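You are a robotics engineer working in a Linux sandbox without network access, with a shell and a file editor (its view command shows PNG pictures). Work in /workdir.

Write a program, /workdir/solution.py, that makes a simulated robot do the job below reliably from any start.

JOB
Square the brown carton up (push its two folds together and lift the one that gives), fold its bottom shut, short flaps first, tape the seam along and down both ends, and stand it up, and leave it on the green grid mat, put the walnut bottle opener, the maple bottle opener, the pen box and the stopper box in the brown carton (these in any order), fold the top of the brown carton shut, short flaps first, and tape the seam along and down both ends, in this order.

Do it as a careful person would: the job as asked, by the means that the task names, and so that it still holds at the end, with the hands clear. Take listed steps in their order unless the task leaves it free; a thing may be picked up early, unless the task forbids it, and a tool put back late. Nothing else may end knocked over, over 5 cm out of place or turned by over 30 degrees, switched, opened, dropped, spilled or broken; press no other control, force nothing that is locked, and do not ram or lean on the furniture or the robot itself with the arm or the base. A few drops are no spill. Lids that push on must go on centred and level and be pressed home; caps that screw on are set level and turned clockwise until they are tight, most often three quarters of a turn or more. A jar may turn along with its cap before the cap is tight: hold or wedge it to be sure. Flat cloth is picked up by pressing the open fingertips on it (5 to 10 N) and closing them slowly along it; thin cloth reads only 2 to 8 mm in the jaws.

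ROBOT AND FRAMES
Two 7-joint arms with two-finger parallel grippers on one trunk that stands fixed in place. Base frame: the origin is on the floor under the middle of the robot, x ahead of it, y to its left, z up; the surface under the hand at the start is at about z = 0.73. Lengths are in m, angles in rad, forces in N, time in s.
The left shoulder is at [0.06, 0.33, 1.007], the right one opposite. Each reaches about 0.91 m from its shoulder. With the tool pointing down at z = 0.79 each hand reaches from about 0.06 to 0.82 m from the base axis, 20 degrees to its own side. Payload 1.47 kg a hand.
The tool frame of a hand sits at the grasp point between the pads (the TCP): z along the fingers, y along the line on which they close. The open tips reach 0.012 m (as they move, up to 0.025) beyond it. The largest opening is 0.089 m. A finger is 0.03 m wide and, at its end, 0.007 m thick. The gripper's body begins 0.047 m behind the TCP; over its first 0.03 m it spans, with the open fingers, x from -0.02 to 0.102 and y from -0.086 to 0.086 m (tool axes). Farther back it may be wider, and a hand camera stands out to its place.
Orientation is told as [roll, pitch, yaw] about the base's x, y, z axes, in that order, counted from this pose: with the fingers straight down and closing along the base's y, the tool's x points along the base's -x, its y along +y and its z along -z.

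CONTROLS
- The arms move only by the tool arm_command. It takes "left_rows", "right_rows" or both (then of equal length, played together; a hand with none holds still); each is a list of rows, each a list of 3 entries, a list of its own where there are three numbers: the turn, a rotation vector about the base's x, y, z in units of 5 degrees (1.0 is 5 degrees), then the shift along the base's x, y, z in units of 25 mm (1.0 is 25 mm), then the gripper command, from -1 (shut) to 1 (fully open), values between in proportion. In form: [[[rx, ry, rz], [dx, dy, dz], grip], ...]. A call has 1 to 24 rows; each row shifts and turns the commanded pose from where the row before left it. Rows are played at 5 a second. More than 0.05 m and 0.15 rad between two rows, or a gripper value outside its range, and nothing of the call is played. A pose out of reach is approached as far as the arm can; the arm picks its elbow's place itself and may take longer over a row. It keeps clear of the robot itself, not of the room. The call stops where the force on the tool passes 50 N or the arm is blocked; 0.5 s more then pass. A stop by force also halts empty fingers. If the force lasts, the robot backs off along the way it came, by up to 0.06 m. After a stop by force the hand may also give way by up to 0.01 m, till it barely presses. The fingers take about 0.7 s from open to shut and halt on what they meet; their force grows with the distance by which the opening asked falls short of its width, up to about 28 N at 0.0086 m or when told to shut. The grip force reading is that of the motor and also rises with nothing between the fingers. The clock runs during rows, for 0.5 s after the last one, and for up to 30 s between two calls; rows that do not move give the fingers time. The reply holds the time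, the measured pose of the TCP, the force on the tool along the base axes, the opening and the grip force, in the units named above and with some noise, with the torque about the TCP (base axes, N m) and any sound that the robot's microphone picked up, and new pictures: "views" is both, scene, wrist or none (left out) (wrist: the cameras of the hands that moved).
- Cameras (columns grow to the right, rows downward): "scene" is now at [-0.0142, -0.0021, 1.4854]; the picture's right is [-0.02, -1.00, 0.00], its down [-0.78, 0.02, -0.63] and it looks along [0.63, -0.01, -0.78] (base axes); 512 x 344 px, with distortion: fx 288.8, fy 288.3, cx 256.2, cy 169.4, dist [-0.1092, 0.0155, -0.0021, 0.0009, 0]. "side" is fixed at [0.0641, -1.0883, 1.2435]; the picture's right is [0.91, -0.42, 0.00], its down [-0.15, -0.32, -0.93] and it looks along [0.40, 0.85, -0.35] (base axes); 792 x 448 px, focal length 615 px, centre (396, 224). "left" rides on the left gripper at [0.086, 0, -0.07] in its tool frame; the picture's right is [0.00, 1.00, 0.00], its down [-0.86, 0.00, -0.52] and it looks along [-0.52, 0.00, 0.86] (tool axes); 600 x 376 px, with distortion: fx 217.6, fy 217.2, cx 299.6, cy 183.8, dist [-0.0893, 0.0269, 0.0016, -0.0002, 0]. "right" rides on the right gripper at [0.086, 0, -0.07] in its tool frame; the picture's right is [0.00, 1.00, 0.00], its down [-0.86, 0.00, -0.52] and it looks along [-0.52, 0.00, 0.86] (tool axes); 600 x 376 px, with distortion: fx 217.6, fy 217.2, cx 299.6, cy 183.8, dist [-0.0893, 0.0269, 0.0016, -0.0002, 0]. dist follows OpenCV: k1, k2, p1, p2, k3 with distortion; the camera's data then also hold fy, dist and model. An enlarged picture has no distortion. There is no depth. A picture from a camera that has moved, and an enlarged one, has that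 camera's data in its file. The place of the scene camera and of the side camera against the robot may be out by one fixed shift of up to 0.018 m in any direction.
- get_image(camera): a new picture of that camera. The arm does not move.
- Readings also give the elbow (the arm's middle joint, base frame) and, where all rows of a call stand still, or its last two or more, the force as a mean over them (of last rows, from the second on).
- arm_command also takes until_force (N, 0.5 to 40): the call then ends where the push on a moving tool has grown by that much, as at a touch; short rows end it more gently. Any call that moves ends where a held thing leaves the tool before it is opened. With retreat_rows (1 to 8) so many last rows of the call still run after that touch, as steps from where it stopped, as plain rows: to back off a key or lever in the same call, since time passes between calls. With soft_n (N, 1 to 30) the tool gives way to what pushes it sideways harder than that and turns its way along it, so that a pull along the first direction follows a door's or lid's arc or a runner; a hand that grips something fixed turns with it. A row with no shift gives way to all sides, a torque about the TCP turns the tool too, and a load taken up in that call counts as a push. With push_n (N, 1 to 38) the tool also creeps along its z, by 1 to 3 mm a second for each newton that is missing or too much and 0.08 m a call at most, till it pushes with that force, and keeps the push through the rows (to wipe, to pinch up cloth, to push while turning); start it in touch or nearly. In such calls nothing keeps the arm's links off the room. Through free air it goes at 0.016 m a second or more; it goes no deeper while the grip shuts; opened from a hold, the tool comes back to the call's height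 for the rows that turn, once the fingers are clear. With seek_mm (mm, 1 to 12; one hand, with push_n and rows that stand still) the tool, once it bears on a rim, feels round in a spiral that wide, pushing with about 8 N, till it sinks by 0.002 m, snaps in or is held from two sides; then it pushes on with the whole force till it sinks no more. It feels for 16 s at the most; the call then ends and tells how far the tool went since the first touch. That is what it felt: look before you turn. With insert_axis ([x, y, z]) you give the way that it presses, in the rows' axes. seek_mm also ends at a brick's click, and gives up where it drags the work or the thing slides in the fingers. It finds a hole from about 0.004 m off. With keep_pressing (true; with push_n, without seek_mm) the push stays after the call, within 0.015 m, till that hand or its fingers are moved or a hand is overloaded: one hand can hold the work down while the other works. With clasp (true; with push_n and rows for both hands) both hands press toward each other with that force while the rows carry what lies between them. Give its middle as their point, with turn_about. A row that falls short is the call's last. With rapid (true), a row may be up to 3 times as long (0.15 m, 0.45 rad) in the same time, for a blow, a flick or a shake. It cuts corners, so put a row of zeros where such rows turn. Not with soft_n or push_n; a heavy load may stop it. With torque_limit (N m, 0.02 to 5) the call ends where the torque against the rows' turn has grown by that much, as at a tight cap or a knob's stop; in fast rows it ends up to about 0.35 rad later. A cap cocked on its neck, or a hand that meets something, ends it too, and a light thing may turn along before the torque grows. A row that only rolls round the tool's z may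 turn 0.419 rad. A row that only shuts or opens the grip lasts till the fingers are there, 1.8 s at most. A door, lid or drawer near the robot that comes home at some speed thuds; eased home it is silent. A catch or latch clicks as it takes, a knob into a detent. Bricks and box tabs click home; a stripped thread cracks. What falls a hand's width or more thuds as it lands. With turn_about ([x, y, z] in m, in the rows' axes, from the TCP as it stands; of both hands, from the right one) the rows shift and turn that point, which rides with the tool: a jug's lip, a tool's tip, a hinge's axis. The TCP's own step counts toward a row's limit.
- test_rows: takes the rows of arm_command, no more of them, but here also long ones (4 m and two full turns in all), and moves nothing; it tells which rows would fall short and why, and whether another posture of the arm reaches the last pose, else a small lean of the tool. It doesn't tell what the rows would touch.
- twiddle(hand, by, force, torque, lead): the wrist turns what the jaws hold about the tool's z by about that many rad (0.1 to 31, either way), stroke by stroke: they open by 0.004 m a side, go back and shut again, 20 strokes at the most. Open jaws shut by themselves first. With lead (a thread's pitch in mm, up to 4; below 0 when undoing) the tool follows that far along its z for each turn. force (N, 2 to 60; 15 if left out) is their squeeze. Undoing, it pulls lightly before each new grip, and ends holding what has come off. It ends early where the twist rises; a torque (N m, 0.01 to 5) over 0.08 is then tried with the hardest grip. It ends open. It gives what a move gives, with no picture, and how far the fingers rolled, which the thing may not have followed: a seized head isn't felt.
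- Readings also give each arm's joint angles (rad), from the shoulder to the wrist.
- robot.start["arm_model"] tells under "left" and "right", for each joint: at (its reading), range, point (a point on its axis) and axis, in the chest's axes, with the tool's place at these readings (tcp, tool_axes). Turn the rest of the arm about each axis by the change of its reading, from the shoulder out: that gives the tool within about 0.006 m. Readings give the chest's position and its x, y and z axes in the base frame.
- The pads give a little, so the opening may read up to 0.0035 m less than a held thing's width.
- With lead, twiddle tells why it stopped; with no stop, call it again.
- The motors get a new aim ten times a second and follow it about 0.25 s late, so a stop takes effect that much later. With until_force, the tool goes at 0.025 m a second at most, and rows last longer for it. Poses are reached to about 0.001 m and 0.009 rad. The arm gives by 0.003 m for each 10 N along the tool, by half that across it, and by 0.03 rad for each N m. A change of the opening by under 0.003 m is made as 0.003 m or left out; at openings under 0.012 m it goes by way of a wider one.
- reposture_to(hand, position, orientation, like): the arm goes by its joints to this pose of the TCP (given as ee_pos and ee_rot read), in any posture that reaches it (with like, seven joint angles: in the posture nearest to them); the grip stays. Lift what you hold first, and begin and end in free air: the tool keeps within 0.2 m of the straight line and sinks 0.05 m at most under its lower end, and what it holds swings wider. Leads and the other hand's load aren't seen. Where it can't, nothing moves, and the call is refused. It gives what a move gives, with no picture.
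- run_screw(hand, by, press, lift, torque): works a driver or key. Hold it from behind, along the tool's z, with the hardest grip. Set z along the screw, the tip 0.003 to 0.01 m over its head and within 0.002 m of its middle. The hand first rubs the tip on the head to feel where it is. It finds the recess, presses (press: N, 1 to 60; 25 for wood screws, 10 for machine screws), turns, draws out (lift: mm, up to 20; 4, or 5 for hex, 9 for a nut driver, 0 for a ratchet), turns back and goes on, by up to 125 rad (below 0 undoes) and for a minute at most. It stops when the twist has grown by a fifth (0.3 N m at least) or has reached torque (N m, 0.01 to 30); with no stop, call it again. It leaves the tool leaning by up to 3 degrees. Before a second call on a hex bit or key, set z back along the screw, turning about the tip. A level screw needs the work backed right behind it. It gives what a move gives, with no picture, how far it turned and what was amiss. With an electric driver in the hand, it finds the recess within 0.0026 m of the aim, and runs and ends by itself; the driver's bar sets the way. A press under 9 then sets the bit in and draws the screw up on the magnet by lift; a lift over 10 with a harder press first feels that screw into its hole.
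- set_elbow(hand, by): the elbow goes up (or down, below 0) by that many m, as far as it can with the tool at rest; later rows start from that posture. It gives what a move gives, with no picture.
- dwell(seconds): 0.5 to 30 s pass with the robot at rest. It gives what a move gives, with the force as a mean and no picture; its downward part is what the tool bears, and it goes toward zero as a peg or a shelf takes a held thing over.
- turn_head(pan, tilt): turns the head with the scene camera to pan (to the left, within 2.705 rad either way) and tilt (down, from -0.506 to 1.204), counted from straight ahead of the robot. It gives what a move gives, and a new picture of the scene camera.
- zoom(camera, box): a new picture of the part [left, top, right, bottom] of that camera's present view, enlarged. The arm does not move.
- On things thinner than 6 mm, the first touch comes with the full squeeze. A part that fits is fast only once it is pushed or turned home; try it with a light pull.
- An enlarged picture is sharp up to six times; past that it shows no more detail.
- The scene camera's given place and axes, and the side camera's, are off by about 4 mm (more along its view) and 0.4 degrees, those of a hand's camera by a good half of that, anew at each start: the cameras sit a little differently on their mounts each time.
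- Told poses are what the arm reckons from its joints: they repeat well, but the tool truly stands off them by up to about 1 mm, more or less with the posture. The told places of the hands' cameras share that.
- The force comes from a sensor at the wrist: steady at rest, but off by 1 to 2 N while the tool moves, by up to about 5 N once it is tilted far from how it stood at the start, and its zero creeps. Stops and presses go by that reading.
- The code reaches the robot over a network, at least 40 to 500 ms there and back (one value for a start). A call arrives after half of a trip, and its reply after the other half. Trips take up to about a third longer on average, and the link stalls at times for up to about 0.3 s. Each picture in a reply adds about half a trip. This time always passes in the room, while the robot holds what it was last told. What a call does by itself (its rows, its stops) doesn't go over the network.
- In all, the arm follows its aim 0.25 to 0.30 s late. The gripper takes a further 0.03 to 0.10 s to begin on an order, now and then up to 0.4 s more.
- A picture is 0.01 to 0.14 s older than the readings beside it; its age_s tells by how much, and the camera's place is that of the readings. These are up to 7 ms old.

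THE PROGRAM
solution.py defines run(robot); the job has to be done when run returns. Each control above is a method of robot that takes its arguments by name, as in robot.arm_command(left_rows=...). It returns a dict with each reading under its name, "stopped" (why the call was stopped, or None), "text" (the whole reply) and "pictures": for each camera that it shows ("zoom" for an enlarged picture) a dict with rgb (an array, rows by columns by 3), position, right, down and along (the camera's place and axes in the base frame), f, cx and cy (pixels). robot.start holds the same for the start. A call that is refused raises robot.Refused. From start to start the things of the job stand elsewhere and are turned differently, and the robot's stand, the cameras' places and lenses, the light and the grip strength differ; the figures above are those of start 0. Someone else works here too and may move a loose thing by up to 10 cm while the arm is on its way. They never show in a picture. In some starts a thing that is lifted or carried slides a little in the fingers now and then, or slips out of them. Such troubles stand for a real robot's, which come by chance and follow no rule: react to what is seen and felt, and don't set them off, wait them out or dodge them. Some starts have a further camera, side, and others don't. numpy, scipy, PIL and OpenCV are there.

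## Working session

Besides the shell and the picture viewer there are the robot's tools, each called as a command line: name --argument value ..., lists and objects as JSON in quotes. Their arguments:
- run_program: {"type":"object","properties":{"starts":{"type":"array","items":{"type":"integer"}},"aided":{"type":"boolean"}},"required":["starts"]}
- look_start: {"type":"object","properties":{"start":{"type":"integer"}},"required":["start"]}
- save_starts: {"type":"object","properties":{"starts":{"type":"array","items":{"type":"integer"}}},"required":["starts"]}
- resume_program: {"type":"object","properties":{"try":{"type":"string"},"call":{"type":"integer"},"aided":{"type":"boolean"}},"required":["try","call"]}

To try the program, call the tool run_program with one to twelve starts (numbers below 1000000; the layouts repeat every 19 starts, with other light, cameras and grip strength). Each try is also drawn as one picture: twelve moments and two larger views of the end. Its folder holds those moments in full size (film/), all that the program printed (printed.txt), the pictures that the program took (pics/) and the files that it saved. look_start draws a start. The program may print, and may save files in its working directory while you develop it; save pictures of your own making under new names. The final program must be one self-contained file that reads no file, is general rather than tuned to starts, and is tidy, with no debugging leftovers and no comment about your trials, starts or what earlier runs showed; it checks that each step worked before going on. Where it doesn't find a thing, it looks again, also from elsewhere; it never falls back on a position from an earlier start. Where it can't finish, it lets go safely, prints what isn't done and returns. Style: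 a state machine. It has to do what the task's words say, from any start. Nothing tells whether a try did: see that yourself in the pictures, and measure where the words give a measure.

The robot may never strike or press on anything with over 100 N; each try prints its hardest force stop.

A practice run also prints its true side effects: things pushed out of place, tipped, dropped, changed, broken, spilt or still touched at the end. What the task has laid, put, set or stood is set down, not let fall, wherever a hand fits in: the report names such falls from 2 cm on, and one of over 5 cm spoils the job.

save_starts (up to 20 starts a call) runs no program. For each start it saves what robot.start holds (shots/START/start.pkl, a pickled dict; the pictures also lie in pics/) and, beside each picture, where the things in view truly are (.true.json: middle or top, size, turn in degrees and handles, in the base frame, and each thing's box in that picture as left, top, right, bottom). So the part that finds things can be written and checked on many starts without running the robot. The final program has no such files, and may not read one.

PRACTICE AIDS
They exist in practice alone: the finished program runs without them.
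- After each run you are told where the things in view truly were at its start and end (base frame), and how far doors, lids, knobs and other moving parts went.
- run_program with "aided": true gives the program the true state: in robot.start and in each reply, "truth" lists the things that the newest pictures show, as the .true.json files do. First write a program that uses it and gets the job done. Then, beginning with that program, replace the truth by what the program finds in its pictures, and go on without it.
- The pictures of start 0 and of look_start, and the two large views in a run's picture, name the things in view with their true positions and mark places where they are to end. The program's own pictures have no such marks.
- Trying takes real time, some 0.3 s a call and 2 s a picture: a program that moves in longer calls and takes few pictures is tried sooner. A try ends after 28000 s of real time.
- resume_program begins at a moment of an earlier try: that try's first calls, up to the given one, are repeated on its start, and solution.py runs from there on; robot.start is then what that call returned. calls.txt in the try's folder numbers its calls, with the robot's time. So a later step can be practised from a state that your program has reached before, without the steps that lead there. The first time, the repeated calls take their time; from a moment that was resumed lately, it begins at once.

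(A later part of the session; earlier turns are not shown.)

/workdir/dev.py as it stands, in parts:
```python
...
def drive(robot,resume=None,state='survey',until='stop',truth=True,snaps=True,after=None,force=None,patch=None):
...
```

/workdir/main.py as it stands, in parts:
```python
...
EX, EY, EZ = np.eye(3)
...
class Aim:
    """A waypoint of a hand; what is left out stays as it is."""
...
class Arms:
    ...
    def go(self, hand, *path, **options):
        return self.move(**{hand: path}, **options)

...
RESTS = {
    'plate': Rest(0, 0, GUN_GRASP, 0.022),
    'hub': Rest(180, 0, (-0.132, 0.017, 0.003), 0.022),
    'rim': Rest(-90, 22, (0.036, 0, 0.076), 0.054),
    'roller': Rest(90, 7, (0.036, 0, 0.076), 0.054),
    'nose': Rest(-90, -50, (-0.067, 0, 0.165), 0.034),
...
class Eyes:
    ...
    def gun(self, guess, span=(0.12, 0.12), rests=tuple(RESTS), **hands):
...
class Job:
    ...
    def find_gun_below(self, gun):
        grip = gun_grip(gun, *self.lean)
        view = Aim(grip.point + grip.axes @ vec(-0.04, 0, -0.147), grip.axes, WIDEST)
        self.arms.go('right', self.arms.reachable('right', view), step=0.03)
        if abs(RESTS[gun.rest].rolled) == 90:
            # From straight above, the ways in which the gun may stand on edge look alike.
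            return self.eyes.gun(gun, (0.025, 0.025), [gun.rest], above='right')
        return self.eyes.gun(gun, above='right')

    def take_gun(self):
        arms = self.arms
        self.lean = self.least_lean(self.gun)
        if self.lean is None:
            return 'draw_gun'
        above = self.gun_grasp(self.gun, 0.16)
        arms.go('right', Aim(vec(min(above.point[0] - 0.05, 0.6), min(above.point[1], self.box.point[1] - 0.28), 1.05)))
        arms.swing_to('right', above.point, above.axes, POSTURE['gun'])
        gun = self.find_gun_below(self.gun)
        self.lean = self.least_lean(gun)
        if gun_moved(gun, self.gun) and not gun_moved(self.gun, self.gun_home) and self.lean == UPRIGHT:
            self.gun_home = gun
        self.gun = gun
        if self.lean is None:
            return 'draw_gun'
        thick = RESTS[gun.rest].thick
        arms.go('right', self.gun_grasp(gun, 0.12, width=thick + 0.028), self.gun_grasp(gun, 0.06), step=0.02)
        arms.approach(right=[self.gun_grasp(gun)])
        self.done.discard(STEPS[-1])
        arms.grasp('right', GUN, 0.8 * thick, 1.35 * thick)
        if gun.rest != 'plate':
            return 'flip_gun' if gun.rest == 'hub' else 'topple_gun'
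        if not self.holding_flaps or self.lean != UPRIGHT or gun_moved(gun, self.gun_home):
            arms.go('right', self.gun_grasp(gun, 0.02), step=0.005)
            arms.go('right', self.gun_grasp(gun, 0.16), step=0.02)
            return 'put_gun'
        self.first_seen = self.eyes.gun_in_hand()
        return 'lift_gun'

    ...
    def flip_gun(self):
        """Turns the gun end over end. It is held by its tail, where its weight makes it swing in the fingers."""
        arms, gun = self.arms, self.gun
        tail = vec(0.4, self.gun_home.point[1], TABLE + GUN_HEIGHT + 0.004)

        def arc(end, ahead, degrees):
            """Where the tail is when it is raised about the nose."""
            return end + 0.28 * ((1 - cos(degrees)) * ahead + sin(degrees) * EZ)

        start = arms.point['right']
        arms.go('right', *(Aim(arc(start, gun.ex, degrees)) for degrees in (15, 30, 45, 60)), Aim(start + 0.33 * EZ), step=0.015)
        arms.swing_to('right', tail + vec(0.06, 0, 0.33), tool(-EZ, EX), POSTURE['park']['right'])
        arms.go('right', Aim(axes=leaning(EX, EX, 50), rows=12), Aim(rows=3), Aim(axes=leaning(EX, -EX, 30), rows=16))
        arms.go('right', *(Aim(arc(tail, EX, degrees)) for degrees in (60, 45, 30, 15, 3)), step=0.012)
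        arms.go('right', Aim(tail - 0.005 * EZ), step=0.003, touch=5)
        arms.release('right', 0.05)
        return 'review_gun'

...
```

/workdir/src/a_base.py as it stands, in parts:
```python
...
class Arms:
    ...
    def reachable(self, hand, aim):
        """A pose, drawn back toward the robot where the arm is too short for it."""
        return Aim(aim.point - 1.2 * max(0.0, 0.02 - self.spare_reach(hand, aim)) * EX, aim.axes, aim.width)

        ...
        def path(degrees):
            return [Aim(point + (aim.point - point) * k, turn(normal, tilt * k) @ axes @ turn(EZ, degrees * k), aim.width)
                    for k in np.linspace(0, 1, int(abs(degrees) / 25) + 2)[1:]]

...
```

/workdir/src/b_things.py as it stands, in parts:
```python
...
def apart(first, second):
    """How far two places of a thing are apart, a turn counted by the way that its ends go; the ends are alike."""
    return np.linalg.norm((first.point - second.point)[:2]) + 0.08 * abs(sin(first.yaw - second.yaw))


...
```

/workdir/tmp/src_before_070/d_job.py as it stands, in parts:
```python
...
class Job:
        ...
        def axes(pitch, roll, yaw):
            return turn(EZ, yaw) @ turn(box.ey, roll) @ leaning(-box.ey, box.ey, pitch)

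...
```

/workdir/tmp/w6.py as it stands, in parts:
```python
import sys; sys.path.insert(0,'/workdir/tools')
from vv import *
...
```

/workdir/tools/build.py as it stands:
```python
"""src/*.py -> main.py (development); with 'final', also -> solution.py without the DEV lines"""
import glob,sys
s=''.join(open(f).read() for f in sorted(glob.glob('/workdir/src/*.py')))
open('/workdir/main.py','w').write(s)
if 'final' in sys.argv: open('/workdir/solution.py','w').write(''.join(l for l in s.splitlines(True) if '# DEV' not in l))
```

View /workdir/tmp/m.png

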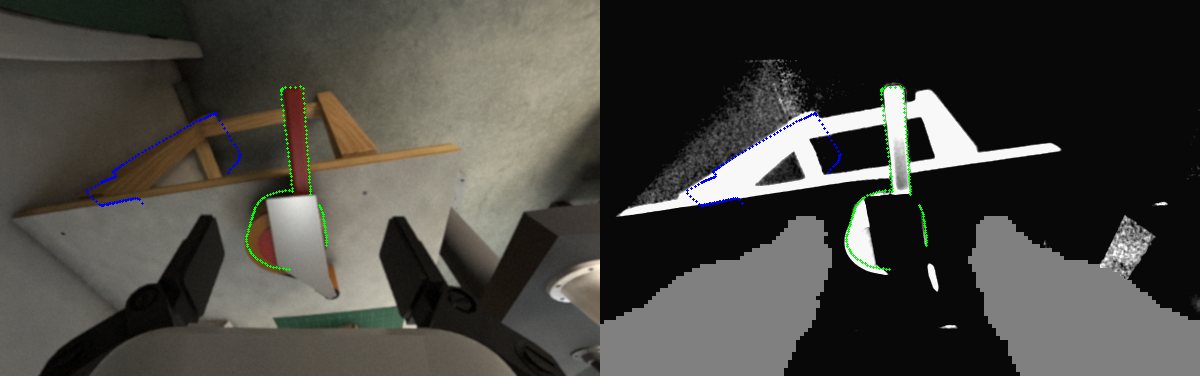

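```bash
cd /workdir && tools/py - <<'E'
import sys; sys.path.insert(0,'/workdir/tools'); from ed import *
sub(D,'''        if abs(RESTS[gun.rest].rolled) == 90:
            # From straight above, the ways in which the gun may stand on edge look alike.
''','''        if gun.rest != 'plate':
            # From straight above, the other ways in which the gun may rest are hard to tell apart.
''')
sub(D,'''        start = arms.point['right']
        arms.go('right', *(Aim(arc(start, gun.ex, degrees)) for degrees in (15, 30, 45, 60)), Aim(start + 0.33 * EZ), step=0.015)
''','''        start = arms.point['right']
        way_up = [*(arc(start, gun.ex, degrees) for degrees in (15, 30, 45, 60)), start + 0.33 * EZ]
        arms.go('right', *(arms.reachable('right', Aim(point, arms.axes['right'])) for point in way_up), step=0.015)
''')
E
python3 tools/build.py && cat > solution.py <<'E'
import sys; sys.path.insert(0,'/workdir')
from dev import *
def run(robot): drive(robot,resume='/workdir/runs/092_start194/m173_take_gun.pkl',snaps=False)
E
cat tmp/wrapper.py; sed -n 1,200p dev.py
```

```text
import sys; sys.path.insert(0,'/workdir')
from dev import *
def run(robot): drive(robot,snaps=False)
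"""development harness: logging, truth, state save/restore"""
import sys,os,pickle,json,time,traceback; sys.path.insert(0,'/workdir')
import numpy as np, main as M, lib
from main import *
M.Place.rest='plate'
np.set_printoptions(precision=4,suppress=True,linewidth=220)
CAMS=pickle.load(open('/workdir/shots/0/start.pkl','rb'))
LO,HI=np.array(CAMS['arm_model']['left']['range']).T
SHOWQ=False
class Spy:
    """wraps the robot: counts calls, keeps the truth, logs"""
    def __init__(s,robot,n0=0):
        s._r=robot; s.start=robot.start; s.Refused=robot.Refused; s.n=n0; s.truth={}; s.seen=set(); s.last=robot.start; s.note(robot.start); s.showq=SHOWQ; s.at={}; s.job=None; s.goods=True; s.prev=None; s.log=open('log.txt','w')
    def note(s,r):
        if r.get('truth'): s.seen={t['name'] for t in r['truth']}
        for t in r.get('truth') or []: s.truth[t['name']]=t
        if 'left_ee_pos' in r: s.last=r
    def moved(s):
        """loose things that changed place, and the place of held things in the hand"""
        o=''; job=s.job
        for n in(*GOODS,'red tape gun','green grid mat'):
            if n not in s.seen: continue
            t=s.truth[n]; p=np.array(t.get('centre',t.get('top'))); hand=None
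            for h,(name,_) in (job.arms.loads.items() if job else()):
                if name in n: hand=h
            if hand:
                R=Rotation.from_euler('xyz',s.last[hand+'_ee_rot']).as_matrix()@HAND_DOWN; p=R.T@(p-s.last[hand+'_ee_pos'])
            k=(hand,p,t['yaw']); old=s.at.get(n)
            if old is None or old[0]!=hand or np.linalg.norm(old[1]-p)>(0.003 if hand else 0.005) or (not hand and abs((old[2]-k[2]+90)%180-90)>4):
                s.at[n]=k
                if old: o+=f" [{n.split()[-2] if 'gun' in n else n[:3]} {'in' if hand else 'at'} {np.round(p*1000).astype(int).tolist()}{'' if hand else ' y%.0f t%s'%(t['yaw'],t.get('tilt'))}]"
        return o
    def rol(s):
        J=s.job; t=s.truth.get('red tape gun')
        if not(J and J.hold and 'right' in J.arms.loads and getattr(J,'now','') in('first_end','down_end')): return ''
        old=J.arms.reading; J.arms.reading=s.last; a=J.roller_place(); p,R=J.arms.pose('right'); J.arms.reading=old; o=f' rol {a[0]*1e3:.1f} {a[1]*1e3:.1f} {a[2]:.0f}'
        if 'red tape gun' in s.seen:
            c=np.array(t['centre']); z=-R[:,2]; e=c-np.array(t['handles'][0]); e=unit(e); z=unit(z-e*(z@e)); x=turn(z,-np.degrees(np.arctan2(0.0173,0.0933)))@e; y=np.cross(z,x)
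            q=J.box.local(c+0.1432*x-0.051*y); o+=f' true {q[1]*1e3:.1f} {(q[2]-TOP)*1e3:.1f} x{q[0]*1e3:.1f}'
        return o
    def ang(s):
        T=s.truth
        if 'brown carton' not in T: return ''
        a=' '.join(''.join(w[0] for w in n.split()[2:])[:2]+'%d'%t['now']+('' if n in s.seen else '?') for n,t in sorted(T.items()) if 'now' in t and t['now'] and not n.endswith(('back wall','right wall')) and abs(t['now'])>2.5)
        if s.goods and T['brown carton']['centre'][2]<0.79 and 'pen box' in T:
            c=T['brown carton']; B=Place(*c['centre'],c['yaw']+90)
            for n in GOODS:
                d=B.axes.T@(np.array(T[n]['centre'])-B.at(-0.077,0,-0.05))
                if abs(d[0])<0.08 and abs(d[1])<0.12 and n in s.seen: a+=f" {n[:3]}{np.round(d*1000).astype(int).tolist()}/{(T[n]['yaw']-B.yaw+45)%90-45:.0f}/{T[n].get('tilt')}"
        c=T['brown carton']; a+=' c%s y%s t%s'%(c['centre'],c['yaw'],c['tilt']); k=a.replace('?',''); same=k==getattr(s,'prev',None); s.prev=k; return '' if same else a
    def __getattr__(s,name):
        f=getattr(s._r,name)
        def call(**k):
            s.n+=1
            try: r=f(**k)
            except s.Refused as e:
                print(s.n,name,'REFUSED',e,file=s.log,flush=True); raise
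            s.note(r)
            if name in('arm_command','reposture_to','set_elbow'):
                fr=sys._getframe(1)
                while fr.f_back and not isinstance(fr.f_locals.get('self'),M.Job) and fr.f_code.co_filename.endswith('main.py'): fr=fr.f_back
                o=f"{s.n} {fr.f_code.co_name}:{fr.f_lineno} t{r['clock']:.0f}"
                for h in HANDS:
                    if not(h+'_rows' in k or k.get('hand')==h):
                        if np.linalg.norm(r[h+'_ft_force'])>3: o+=f" {h[0]}{np.linalg.norm(r[h+'_ft_force']):.0f}N"
                    else:
                        q=np.array(r[h+'_joint angles']); m=np.minimum(q-LO,HI-q)
                        o+=f" {h[0].upper()}{np.round(r[h+'_ee_pos'],3).tolist()} F{np.round(r[h+'_ft_force'],1).tolist()} w{r[h+'_gripper_width']*1000:.0f}".replace(', ',' ')
                        if m.min()<0.25: o+=f' !J{m.argmin()+1}={q[m.argmin()]:.2f}'
                        if (name=='reposture_to' and k.get('hand')==h) or (s.showq and h+'_rows' in k): o+=(' q'+str(np.round(q,1).tolist())+' e'+str(np.round(r[h+'_elbow'],2).tolist())).replace(', ',' ')
                ex=[l[:260] if 'reach' in l else l[:90] for l in r['text'].split('\n') if l and not l.startswith(('clock','left_','right_','chest','head','left joints','right joints','stops so far'))]
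                print(o+s.rol(),s.ang()+s.moved(),*ex,file=s.log,flush=True)
            return r
        return call
def tplace(t,flip=False):
    yaw=t['yaw']+(90 if t['size'][1]>t['size'][0] else 0)
    return Place(*t['centre'],yaw)
def true_place(T,name):
    try:
        if name in GOODS: return tplace(T[name])
        if name==GUN: return Place(*T['red tape gun']['centre'],T['red tape gun']['yaw'])
        t=T['brown carton']; sh=T['brown carton left wall']['now']
        if name!='standing carton': return Place(*t['centre'][:2],TABLE,t['yaw']+90,sh)
        l,r=(np.array(T[f'brown carton {h} wall']['centre']) for h in HANDS)
        if (l-r)[1]<0: l,r=r,l
        d=l-r; return Place(*(l+r)/2,np.degrees(np.arctan2(d[1],d[0]))-90,sh)
    except KeyError: return None
RealEyes=M.Eyes
class TruthEyes(RealEyes):
    """the real eyes, with every look saved and compared with the truth"""
    def view(s,camera,picture):
        v=RealEyes.view(s,camera,picture); v.rec=dict(camera=camera,picture=picture,balls=s.arms.balls(camera),white=v.white,fault=s.faults[camera]); s.recs=getattr(s,'recs',[])+[v.rec]; return v
    def peek(s,name,hands,shape=None):
        s.recs=[]
        for h in hands: s.glance(h)
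        if shape is not None: s.zoom(np.vstack(shape)*(1,1,0)+(0,0,s.arms.point['right'][2]-0.05),0.08)
        pickle.dump(dict(name=name,views=s.recs,truth=s.robot.truth,box=s.robot.job.box,pose={h:s.arms.pose(h) for h in HANDS},reading={k:v for k,v in s.arms.reading.items() if k!='pictures'}),open(f'p{s.robot.n:03d}_{name}.pkl','wb')); s.recs=[]
    def gun_in_hand(s):
        s.recs=[]; n=None
        try: n=RealEyes.gun_in_hand(s); return n
        finally:
            t=s.robot.truth.get('red tape gun'); p,R=s.arms.pose('right'); o=''
            if t: c=R.T@(np.array(t['centre'])-p); e=R.T@(np.array(t['handles'][0])-p)-c; o=f"true {np.round(c*1000,1)} {np.degrees(np.arctan2(e[2],e[0])):.1f}"
            print('   hold',None if n is None else np.round(n*[1e3,1e3,1e3,1,1],1),o,file=s.robot.log,flush=True)
            pickle.dump(dict(views=s.recs,truth=s.robot.truth,pose={h:s.arms.pose(h) for h in HANDS}),open(f'p{s.robot.n:03d}_gun.pkl','wb')); s.recs=[]
    def tape_shares(s,box,hand):
        s.recs=[]; r=RealEyes.tape_shares(s,box,hand); print('   tape',hand,np.round(r,2),file=s.robot.log,flush=True)
        pickle.dump(dict(views=s.recs,truth=s.robot.truth,box=box),open(f'p{s.robot.n:03d}_tape.pkl','wb')); s.recs=[]; return r
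    def contents(s,box):
        s.recs=[]; r=RealEyes.contents(s,box); pickle.dump(dict(views=s.recs,truth=s.robot.truth,box=box,map=r),open(f'p{s.robot.n:03d}_inside.pkl','wb')); s.recs=[]; return r
    def calibrate(s,views):
        m=RealEyes.calibrate(s,views); t=s.robot.truth.get('green grid mat'); pickle.dump(dict(views=s.recs,truth=s.robot.truth),open('v_cal.pkl','wb')); s.recs=[]
        print('   cal',np.round((m.point-t['top'])[:2]*1000,1) if t else m.point,round(m.yaw,2),{c[0]:np.round(f*1000,1).tolist() for c,f in s.faults.items()},file=s.robot.log); return m
    def seek(s,name,views,guess,*a,**k):
        r=None; s.recs=[]; s.shares=[]
        try: r=RealEyes.seek(s,name,views,guess,*a,**k); return r
        finally:
            t=true_place(s.robot.truth,name); pickle.dump(dict(name=name,views=s.recs,guess=guess,true=t,truth=s.robot.truth,got=r),open(f'v{s.robot.n:03d}_{name.split()[0]}.pkl','wb'))
            o='none' if r is None else f"n{r.score} {np.round(r.form).astype(int).tolist()} "+(f"at {np.round(r.place.point[:2],3)} {r.place.yaw:.0f}" if t is None else f"err {np.round((r.place.point-t.point)[:2]*1000,1)} {(r.place.yaw-t.yaw+90)%180-90:.1f} sh{t.shear:.0f}")
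            print('   see',name,s.recs[-1]['camera'] if s.recs else '',len(s.recs),'q'+'/'.join('%.0f'%(100*q) for q in s.shares),o,file=s.robot.log,flush=True); s.recs=[]
def snap(job,name,pt=None,rad=0.2,cam='side'):
    pt=job.box.point+0.04*EZ if pt is None else pt
    c=CAMS['pictures'][cam]; u=lib.proj(c,pt); d=(pt-c['position'])@c['along']; k=c['f']*rad/d; H,W=c['rgb'].shape[:2]
    try: lib.save(job.robot.zoom(camera=cam,box=[int(b) for b in(max(0,u[0]-k*W/H),max(0,u[1]-k),min(W,u[0]+k*W/H),min(H,u[1]+k))])['pictures']['zoom'],name)
    except job.robot.Refused: pass
SKIP=('robot','arms','eyes')
def drive(robot,resume=None,state='survey',until='stop',truth=True,snaps=True,after=None,force=None,patch=None):
    mem=pickle.load(open(resume,'rb')) if resume else None
    spy=Spy(robot,mem['n'] if mem else 0)
    M.Eyes=TruthEyes
    if mem: spy.start=dict(mem['start'],**{k:v for k,v in robot.start.items() if k!='pictures'}); spy.start.update({k:v for k,v in mem['reading'].items() if k not in robot.start})
    job=spy.job=M.Job(spy)
    if mem:
        job.__dict__.update(mem['job']); job.arms.point,job.arms.axes,job.arms.opening,job.arms.loads=mem['arms']; state=mem['state']; spy.truth={**mem['truth'],**spy.truth}
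        job.eyes.__dict__.update(mem.get('eyes',{})); state=force or state; job.__dict__.update(patch or {})
    t0=time.time(); said=[]; M.print=lambda *a:print(*a,file=spy.log) if a[0].startswith('   ') else (said.append(a),print('!!',*a),print('!!',*a,file=spy.log))
    try:
        while True:
            pickle.dump(dict(n=spy.n,state=state,job={k:v for k,v in job.__dict__.items() if k not in SKIP},arms=(job.arms.point,job.arms.axes,job.arms.opening,job.arms.loads),truth=spy.truth,
                eyes={k:v for k,v in job.eyes.__dict__.items() if k not in('robot','r','arms','recs')},
                reading={k:v for k,v in job.arms.reading.items() if k!='pictures'},start={k:v for k,v in spy.start.items() if k!='pictures'}),open(f'm{spy.n:03d}_{state}.pkl','wb'))
            if state in(until,'stop'): break
            print(f'{spy.n}:{state}',end=' '); print('==',state,file=spy.log)
            old=job.now=state; nf=len(said); state=job.step(state)
            if (snaps or len(said)>nf and state!='stop') and job.box is not None: snap(job,f's{spy.n:03d}_{old}')
        if after: after(job)
    except Trouble as e:
        print('TROUBLE',e); print('TROUBLE',e,file=spy.log); snap(job,'s999',job.mat.point+0.15*EZ,0.3)
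    except Exception: traceback.print_exc(file=sys.stdout)
    spy.log.close(); print('real',round(time.time()-t0))
    return job
```

resume_program --try "092_start194" --call 173 --aided true

```text
start 194: the program ran to its end; ended at 973 s after 265 calls; force stops 0; side effects: none; picture: runs/093_start194/film.png
truly, at the start (base frame, m): brown carton middle [0.538, 0.015, 0.732], turned -90.0 degrees; green grid mat top [0.538, -0.06, 0.73], turned -90.0 degrees; walnut bottle opener middle [0.473, 0.205, 0.741], turned -90.0 degrees; brown carton inside top [0.496, 0.015, 0.808], turned -90.0 degrees; maple bottle opener middle [0.433, 0.366, 0.741], turned -88.0 degrees; pen box middle [0.603, 0.255, 0.743], turned -180.0 degrees; stopper box middle [0.693, 0.27, 0.749], turned -122.0 degrees; brown carton back bottom flap middle [0.452, -0.135, 0.741], turned to 0.0 degrees (shut 90.0, open 0.0); brown carton back wall middle [0.538, -0.135, 0.741], turned to 178.0 degrees (shut 90.0, open 0.0); brown carton front bottom flap middle [0.452, 0.015, 0.732], turned to 0.0 degrees (shut 90.0, open 0.0); brown carton left bottom flap middle [0.456, 0.05, 0.738], turned to 0.0 degrees (shut 90.0, open 0.0); brown carton back top flap middle [0.624, -0.135, 0.741], turned to 0.0 degrees (shut 90.0, open 0.0); brown carton left wall middle [0.538, 0.05, 0.738], turned to 2.0 degrees (shut 90.0, open 0.0); brown carton front top flap middle [0.624, 0.015, 0.732], turned to 0.0 degrees (shut 90.0, open 0.0); brown carton left top flap middle [0.62, 0.05, 0.738], turned to 0.0 degrees (shut 90.0, open 0.0); red tape gun middle [0.562, -0.373, 0.759], turned 5.0 degrees
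truly, at the end (base frame, m): brown carton middle [0.617, -0.085, 0.78], turned -78.0 degrees; green grid mat top [0.538, -0.06, 0.73], turned -90.0 degrees; walnut bottle opener middle [0.54, -0.148, 0.77], turned -161.0 degrees; brown carton inside top [0.542, -0.101, 0.738], turned -78.0 degrees; maple bottle opener middle [0.54, -0.146, 0.748], turned -158.0 degrees; pen box middle [0.534, -0.129, 0.794], turned -161.0 degrees; stopper box middle [0.565, -0.046, 0.756], turned 109.0 degrees
truly, parts that move: brown carton back bottom flap turns from 90 (shut) to 0 (open) degrees: 0 at the start, -13 to 90.3 on the way, 90 at the end; brown carton back wall turns from 90 (shut) to 0 (open) degrees: 178 at the start, 45 to 178 on the way, 90.5 at the end; brown carton front bottom flap turns from 90 (shut) to 0 (open) degrees: 0 at the start, 0 to 90.3 on the way, 90 at the end; brown carton left bottom flap turns from 90 (shut) to 0 (open) degrees: 0 at the start, 0 to 91.4 on the way, 89.7 at the end; brown carton back top flap turns from 90 (shut) to 0 (open) degrees: 0 at the start, -2.1 to 90.3 on the way, 90.2 at the end; brown carton left wall turns from 90 (shut) to 0 (open) degrees: 2 at the start, 2 to 135 on the way, 89.5 at the end; brown carton front top flap turns from 90 (shut) to 0 (open) degrees: 0 at the start, -1.7 to 90.3 on the way, 90.2 at the end; brown carton left top flap turns from 90 (shut) to 0 (open) degrees: 0 at the start, -1.4 to 91.2 on the way, 89.9 at the end
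173:take_gun 180:flip_gun 189:review_gun 193:take_gun 202:put_gun 211:check_tape 219:turn_over 235:seek_good 242:pick !! pick: the maple bottle opener slipped out of the left hand
250:review_goods 250:review_carton 255:seek_good 262:pick 269:stow 281:pick 288:stow 301:pick 308:stow 320:pick 327:stow 340:short_flaps 349:long_flaps 357:shut 361:take_gun 369:lift_gun 374:first_end 394:seam 403:last_end 408:down_end 413:leave_seam 418:put_gun 428:check_tape 436:finish !! The job is done.
real 517
```

```bash
cd /workdir && cp tmp/wrapper.py solution.py && cp main.py tmp/main_before_tidy.py && for f in src/*.py; do awk -v f=$f 'length>120{print f":"NR": "length}' $f; done | tr '\n' ' '; cat tools/build.py; cat tools/ed.py; python3 -c "import black" ; python3 -c "import pycodestyle"; python3 -c "import yapf"
```

```text
src/a_base.py:87: 124 src/a_base.py:226: 128 src/a_base.py:272: 129 src/a_base.py:338: 122 src/a_base.py:353: 122 src/b_things.py:13: 122 src/c_eyes.py:16: 128 src/c_eyes.py:278: 125 src/c_eyes.py:285: 126 src/c_eyes.py:300: 126 src/c_eyes.py:343: 122 src/c_eyes.py:353: 121 src/c_eyes.py:354: 126 src/d_job.py:70: 135 src/d_job.py:143: 124 src/d_job.py:184: 124 src/d_job.py:202: 122 src/d_job.py:213: 129 src/d_job.py:219: 132 src/d_job.py:237: 121 src/d_job.py:285: 130 src/d_job.py:310: 121 src/d_job.py:315: 122 src/d_job.py:318: 131 src/d_job.py:334: 130 src/d_job.py:363: 137 src/d_job.py:380: 129 src/d_job.py:384: 128 src/d_job.py:387: 126 src/d_job.py:391: 132 src/d_job.py:424: 123 src/d_job.py:428: 129 src/d_job.py:444: 133 src/d_job.py:467: 131 src/d_job.py:576: 124 src/d_job.py:605: 122 src/d_job.py:624: 136 src/d_job.py:634: 139 src/d_job.py:648: 132 src/d_job.py:654: 123 src/d_job.py:665: 130 src/d_job.py:674: 138 src/d_job.py:692: 128 src/d_job.py:740: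 139 src/d_job.py:770: 129 src/d_job.py:792: 123 src/d_job.py:842: 122 src/d_job.py:908: 121 src/d_job.py:930: 135 """src/*.py -> main.py (development); with 'final', also -> solution.py without the DEV lines"""
import glob,sys
s=''.join(open(f).read() for f in sorted(glob.glob('/workdir/src/*.py')))
open('/workdir/main.py','w').write(s)
if 'final' in sys.argv: open('/workdir/solution.py','w').write(''.join(l for l in s.splitlines(True) if '# DEV' not in l))
A,B,C,D=('/workdir/src/'+n for n in('a_base.py','b_things.py','c_eyes.py','d_job.py'))
def sub(f,a,b,n=1):
    s=open(f).read(); assert s.count(a)==n,(f,a,s.count(a)); open(f,'w').write(s.replace(a,b))Traceback (most recent call last):
  File "<string>", line 1, in <module>
    import black
ModuleNotFoundError: No module named 'black'
Traceback (most recent call last):
  File "<string>", line 1, in <module>
    import pycodestyle
ModuleNotFoundError: No module named 'pycodestyle'
Traceback (most recent call last):
  File "<string>", line 1, in <module>
    import yapf
ModuleNotFoundError: No module named 'yapf'
```

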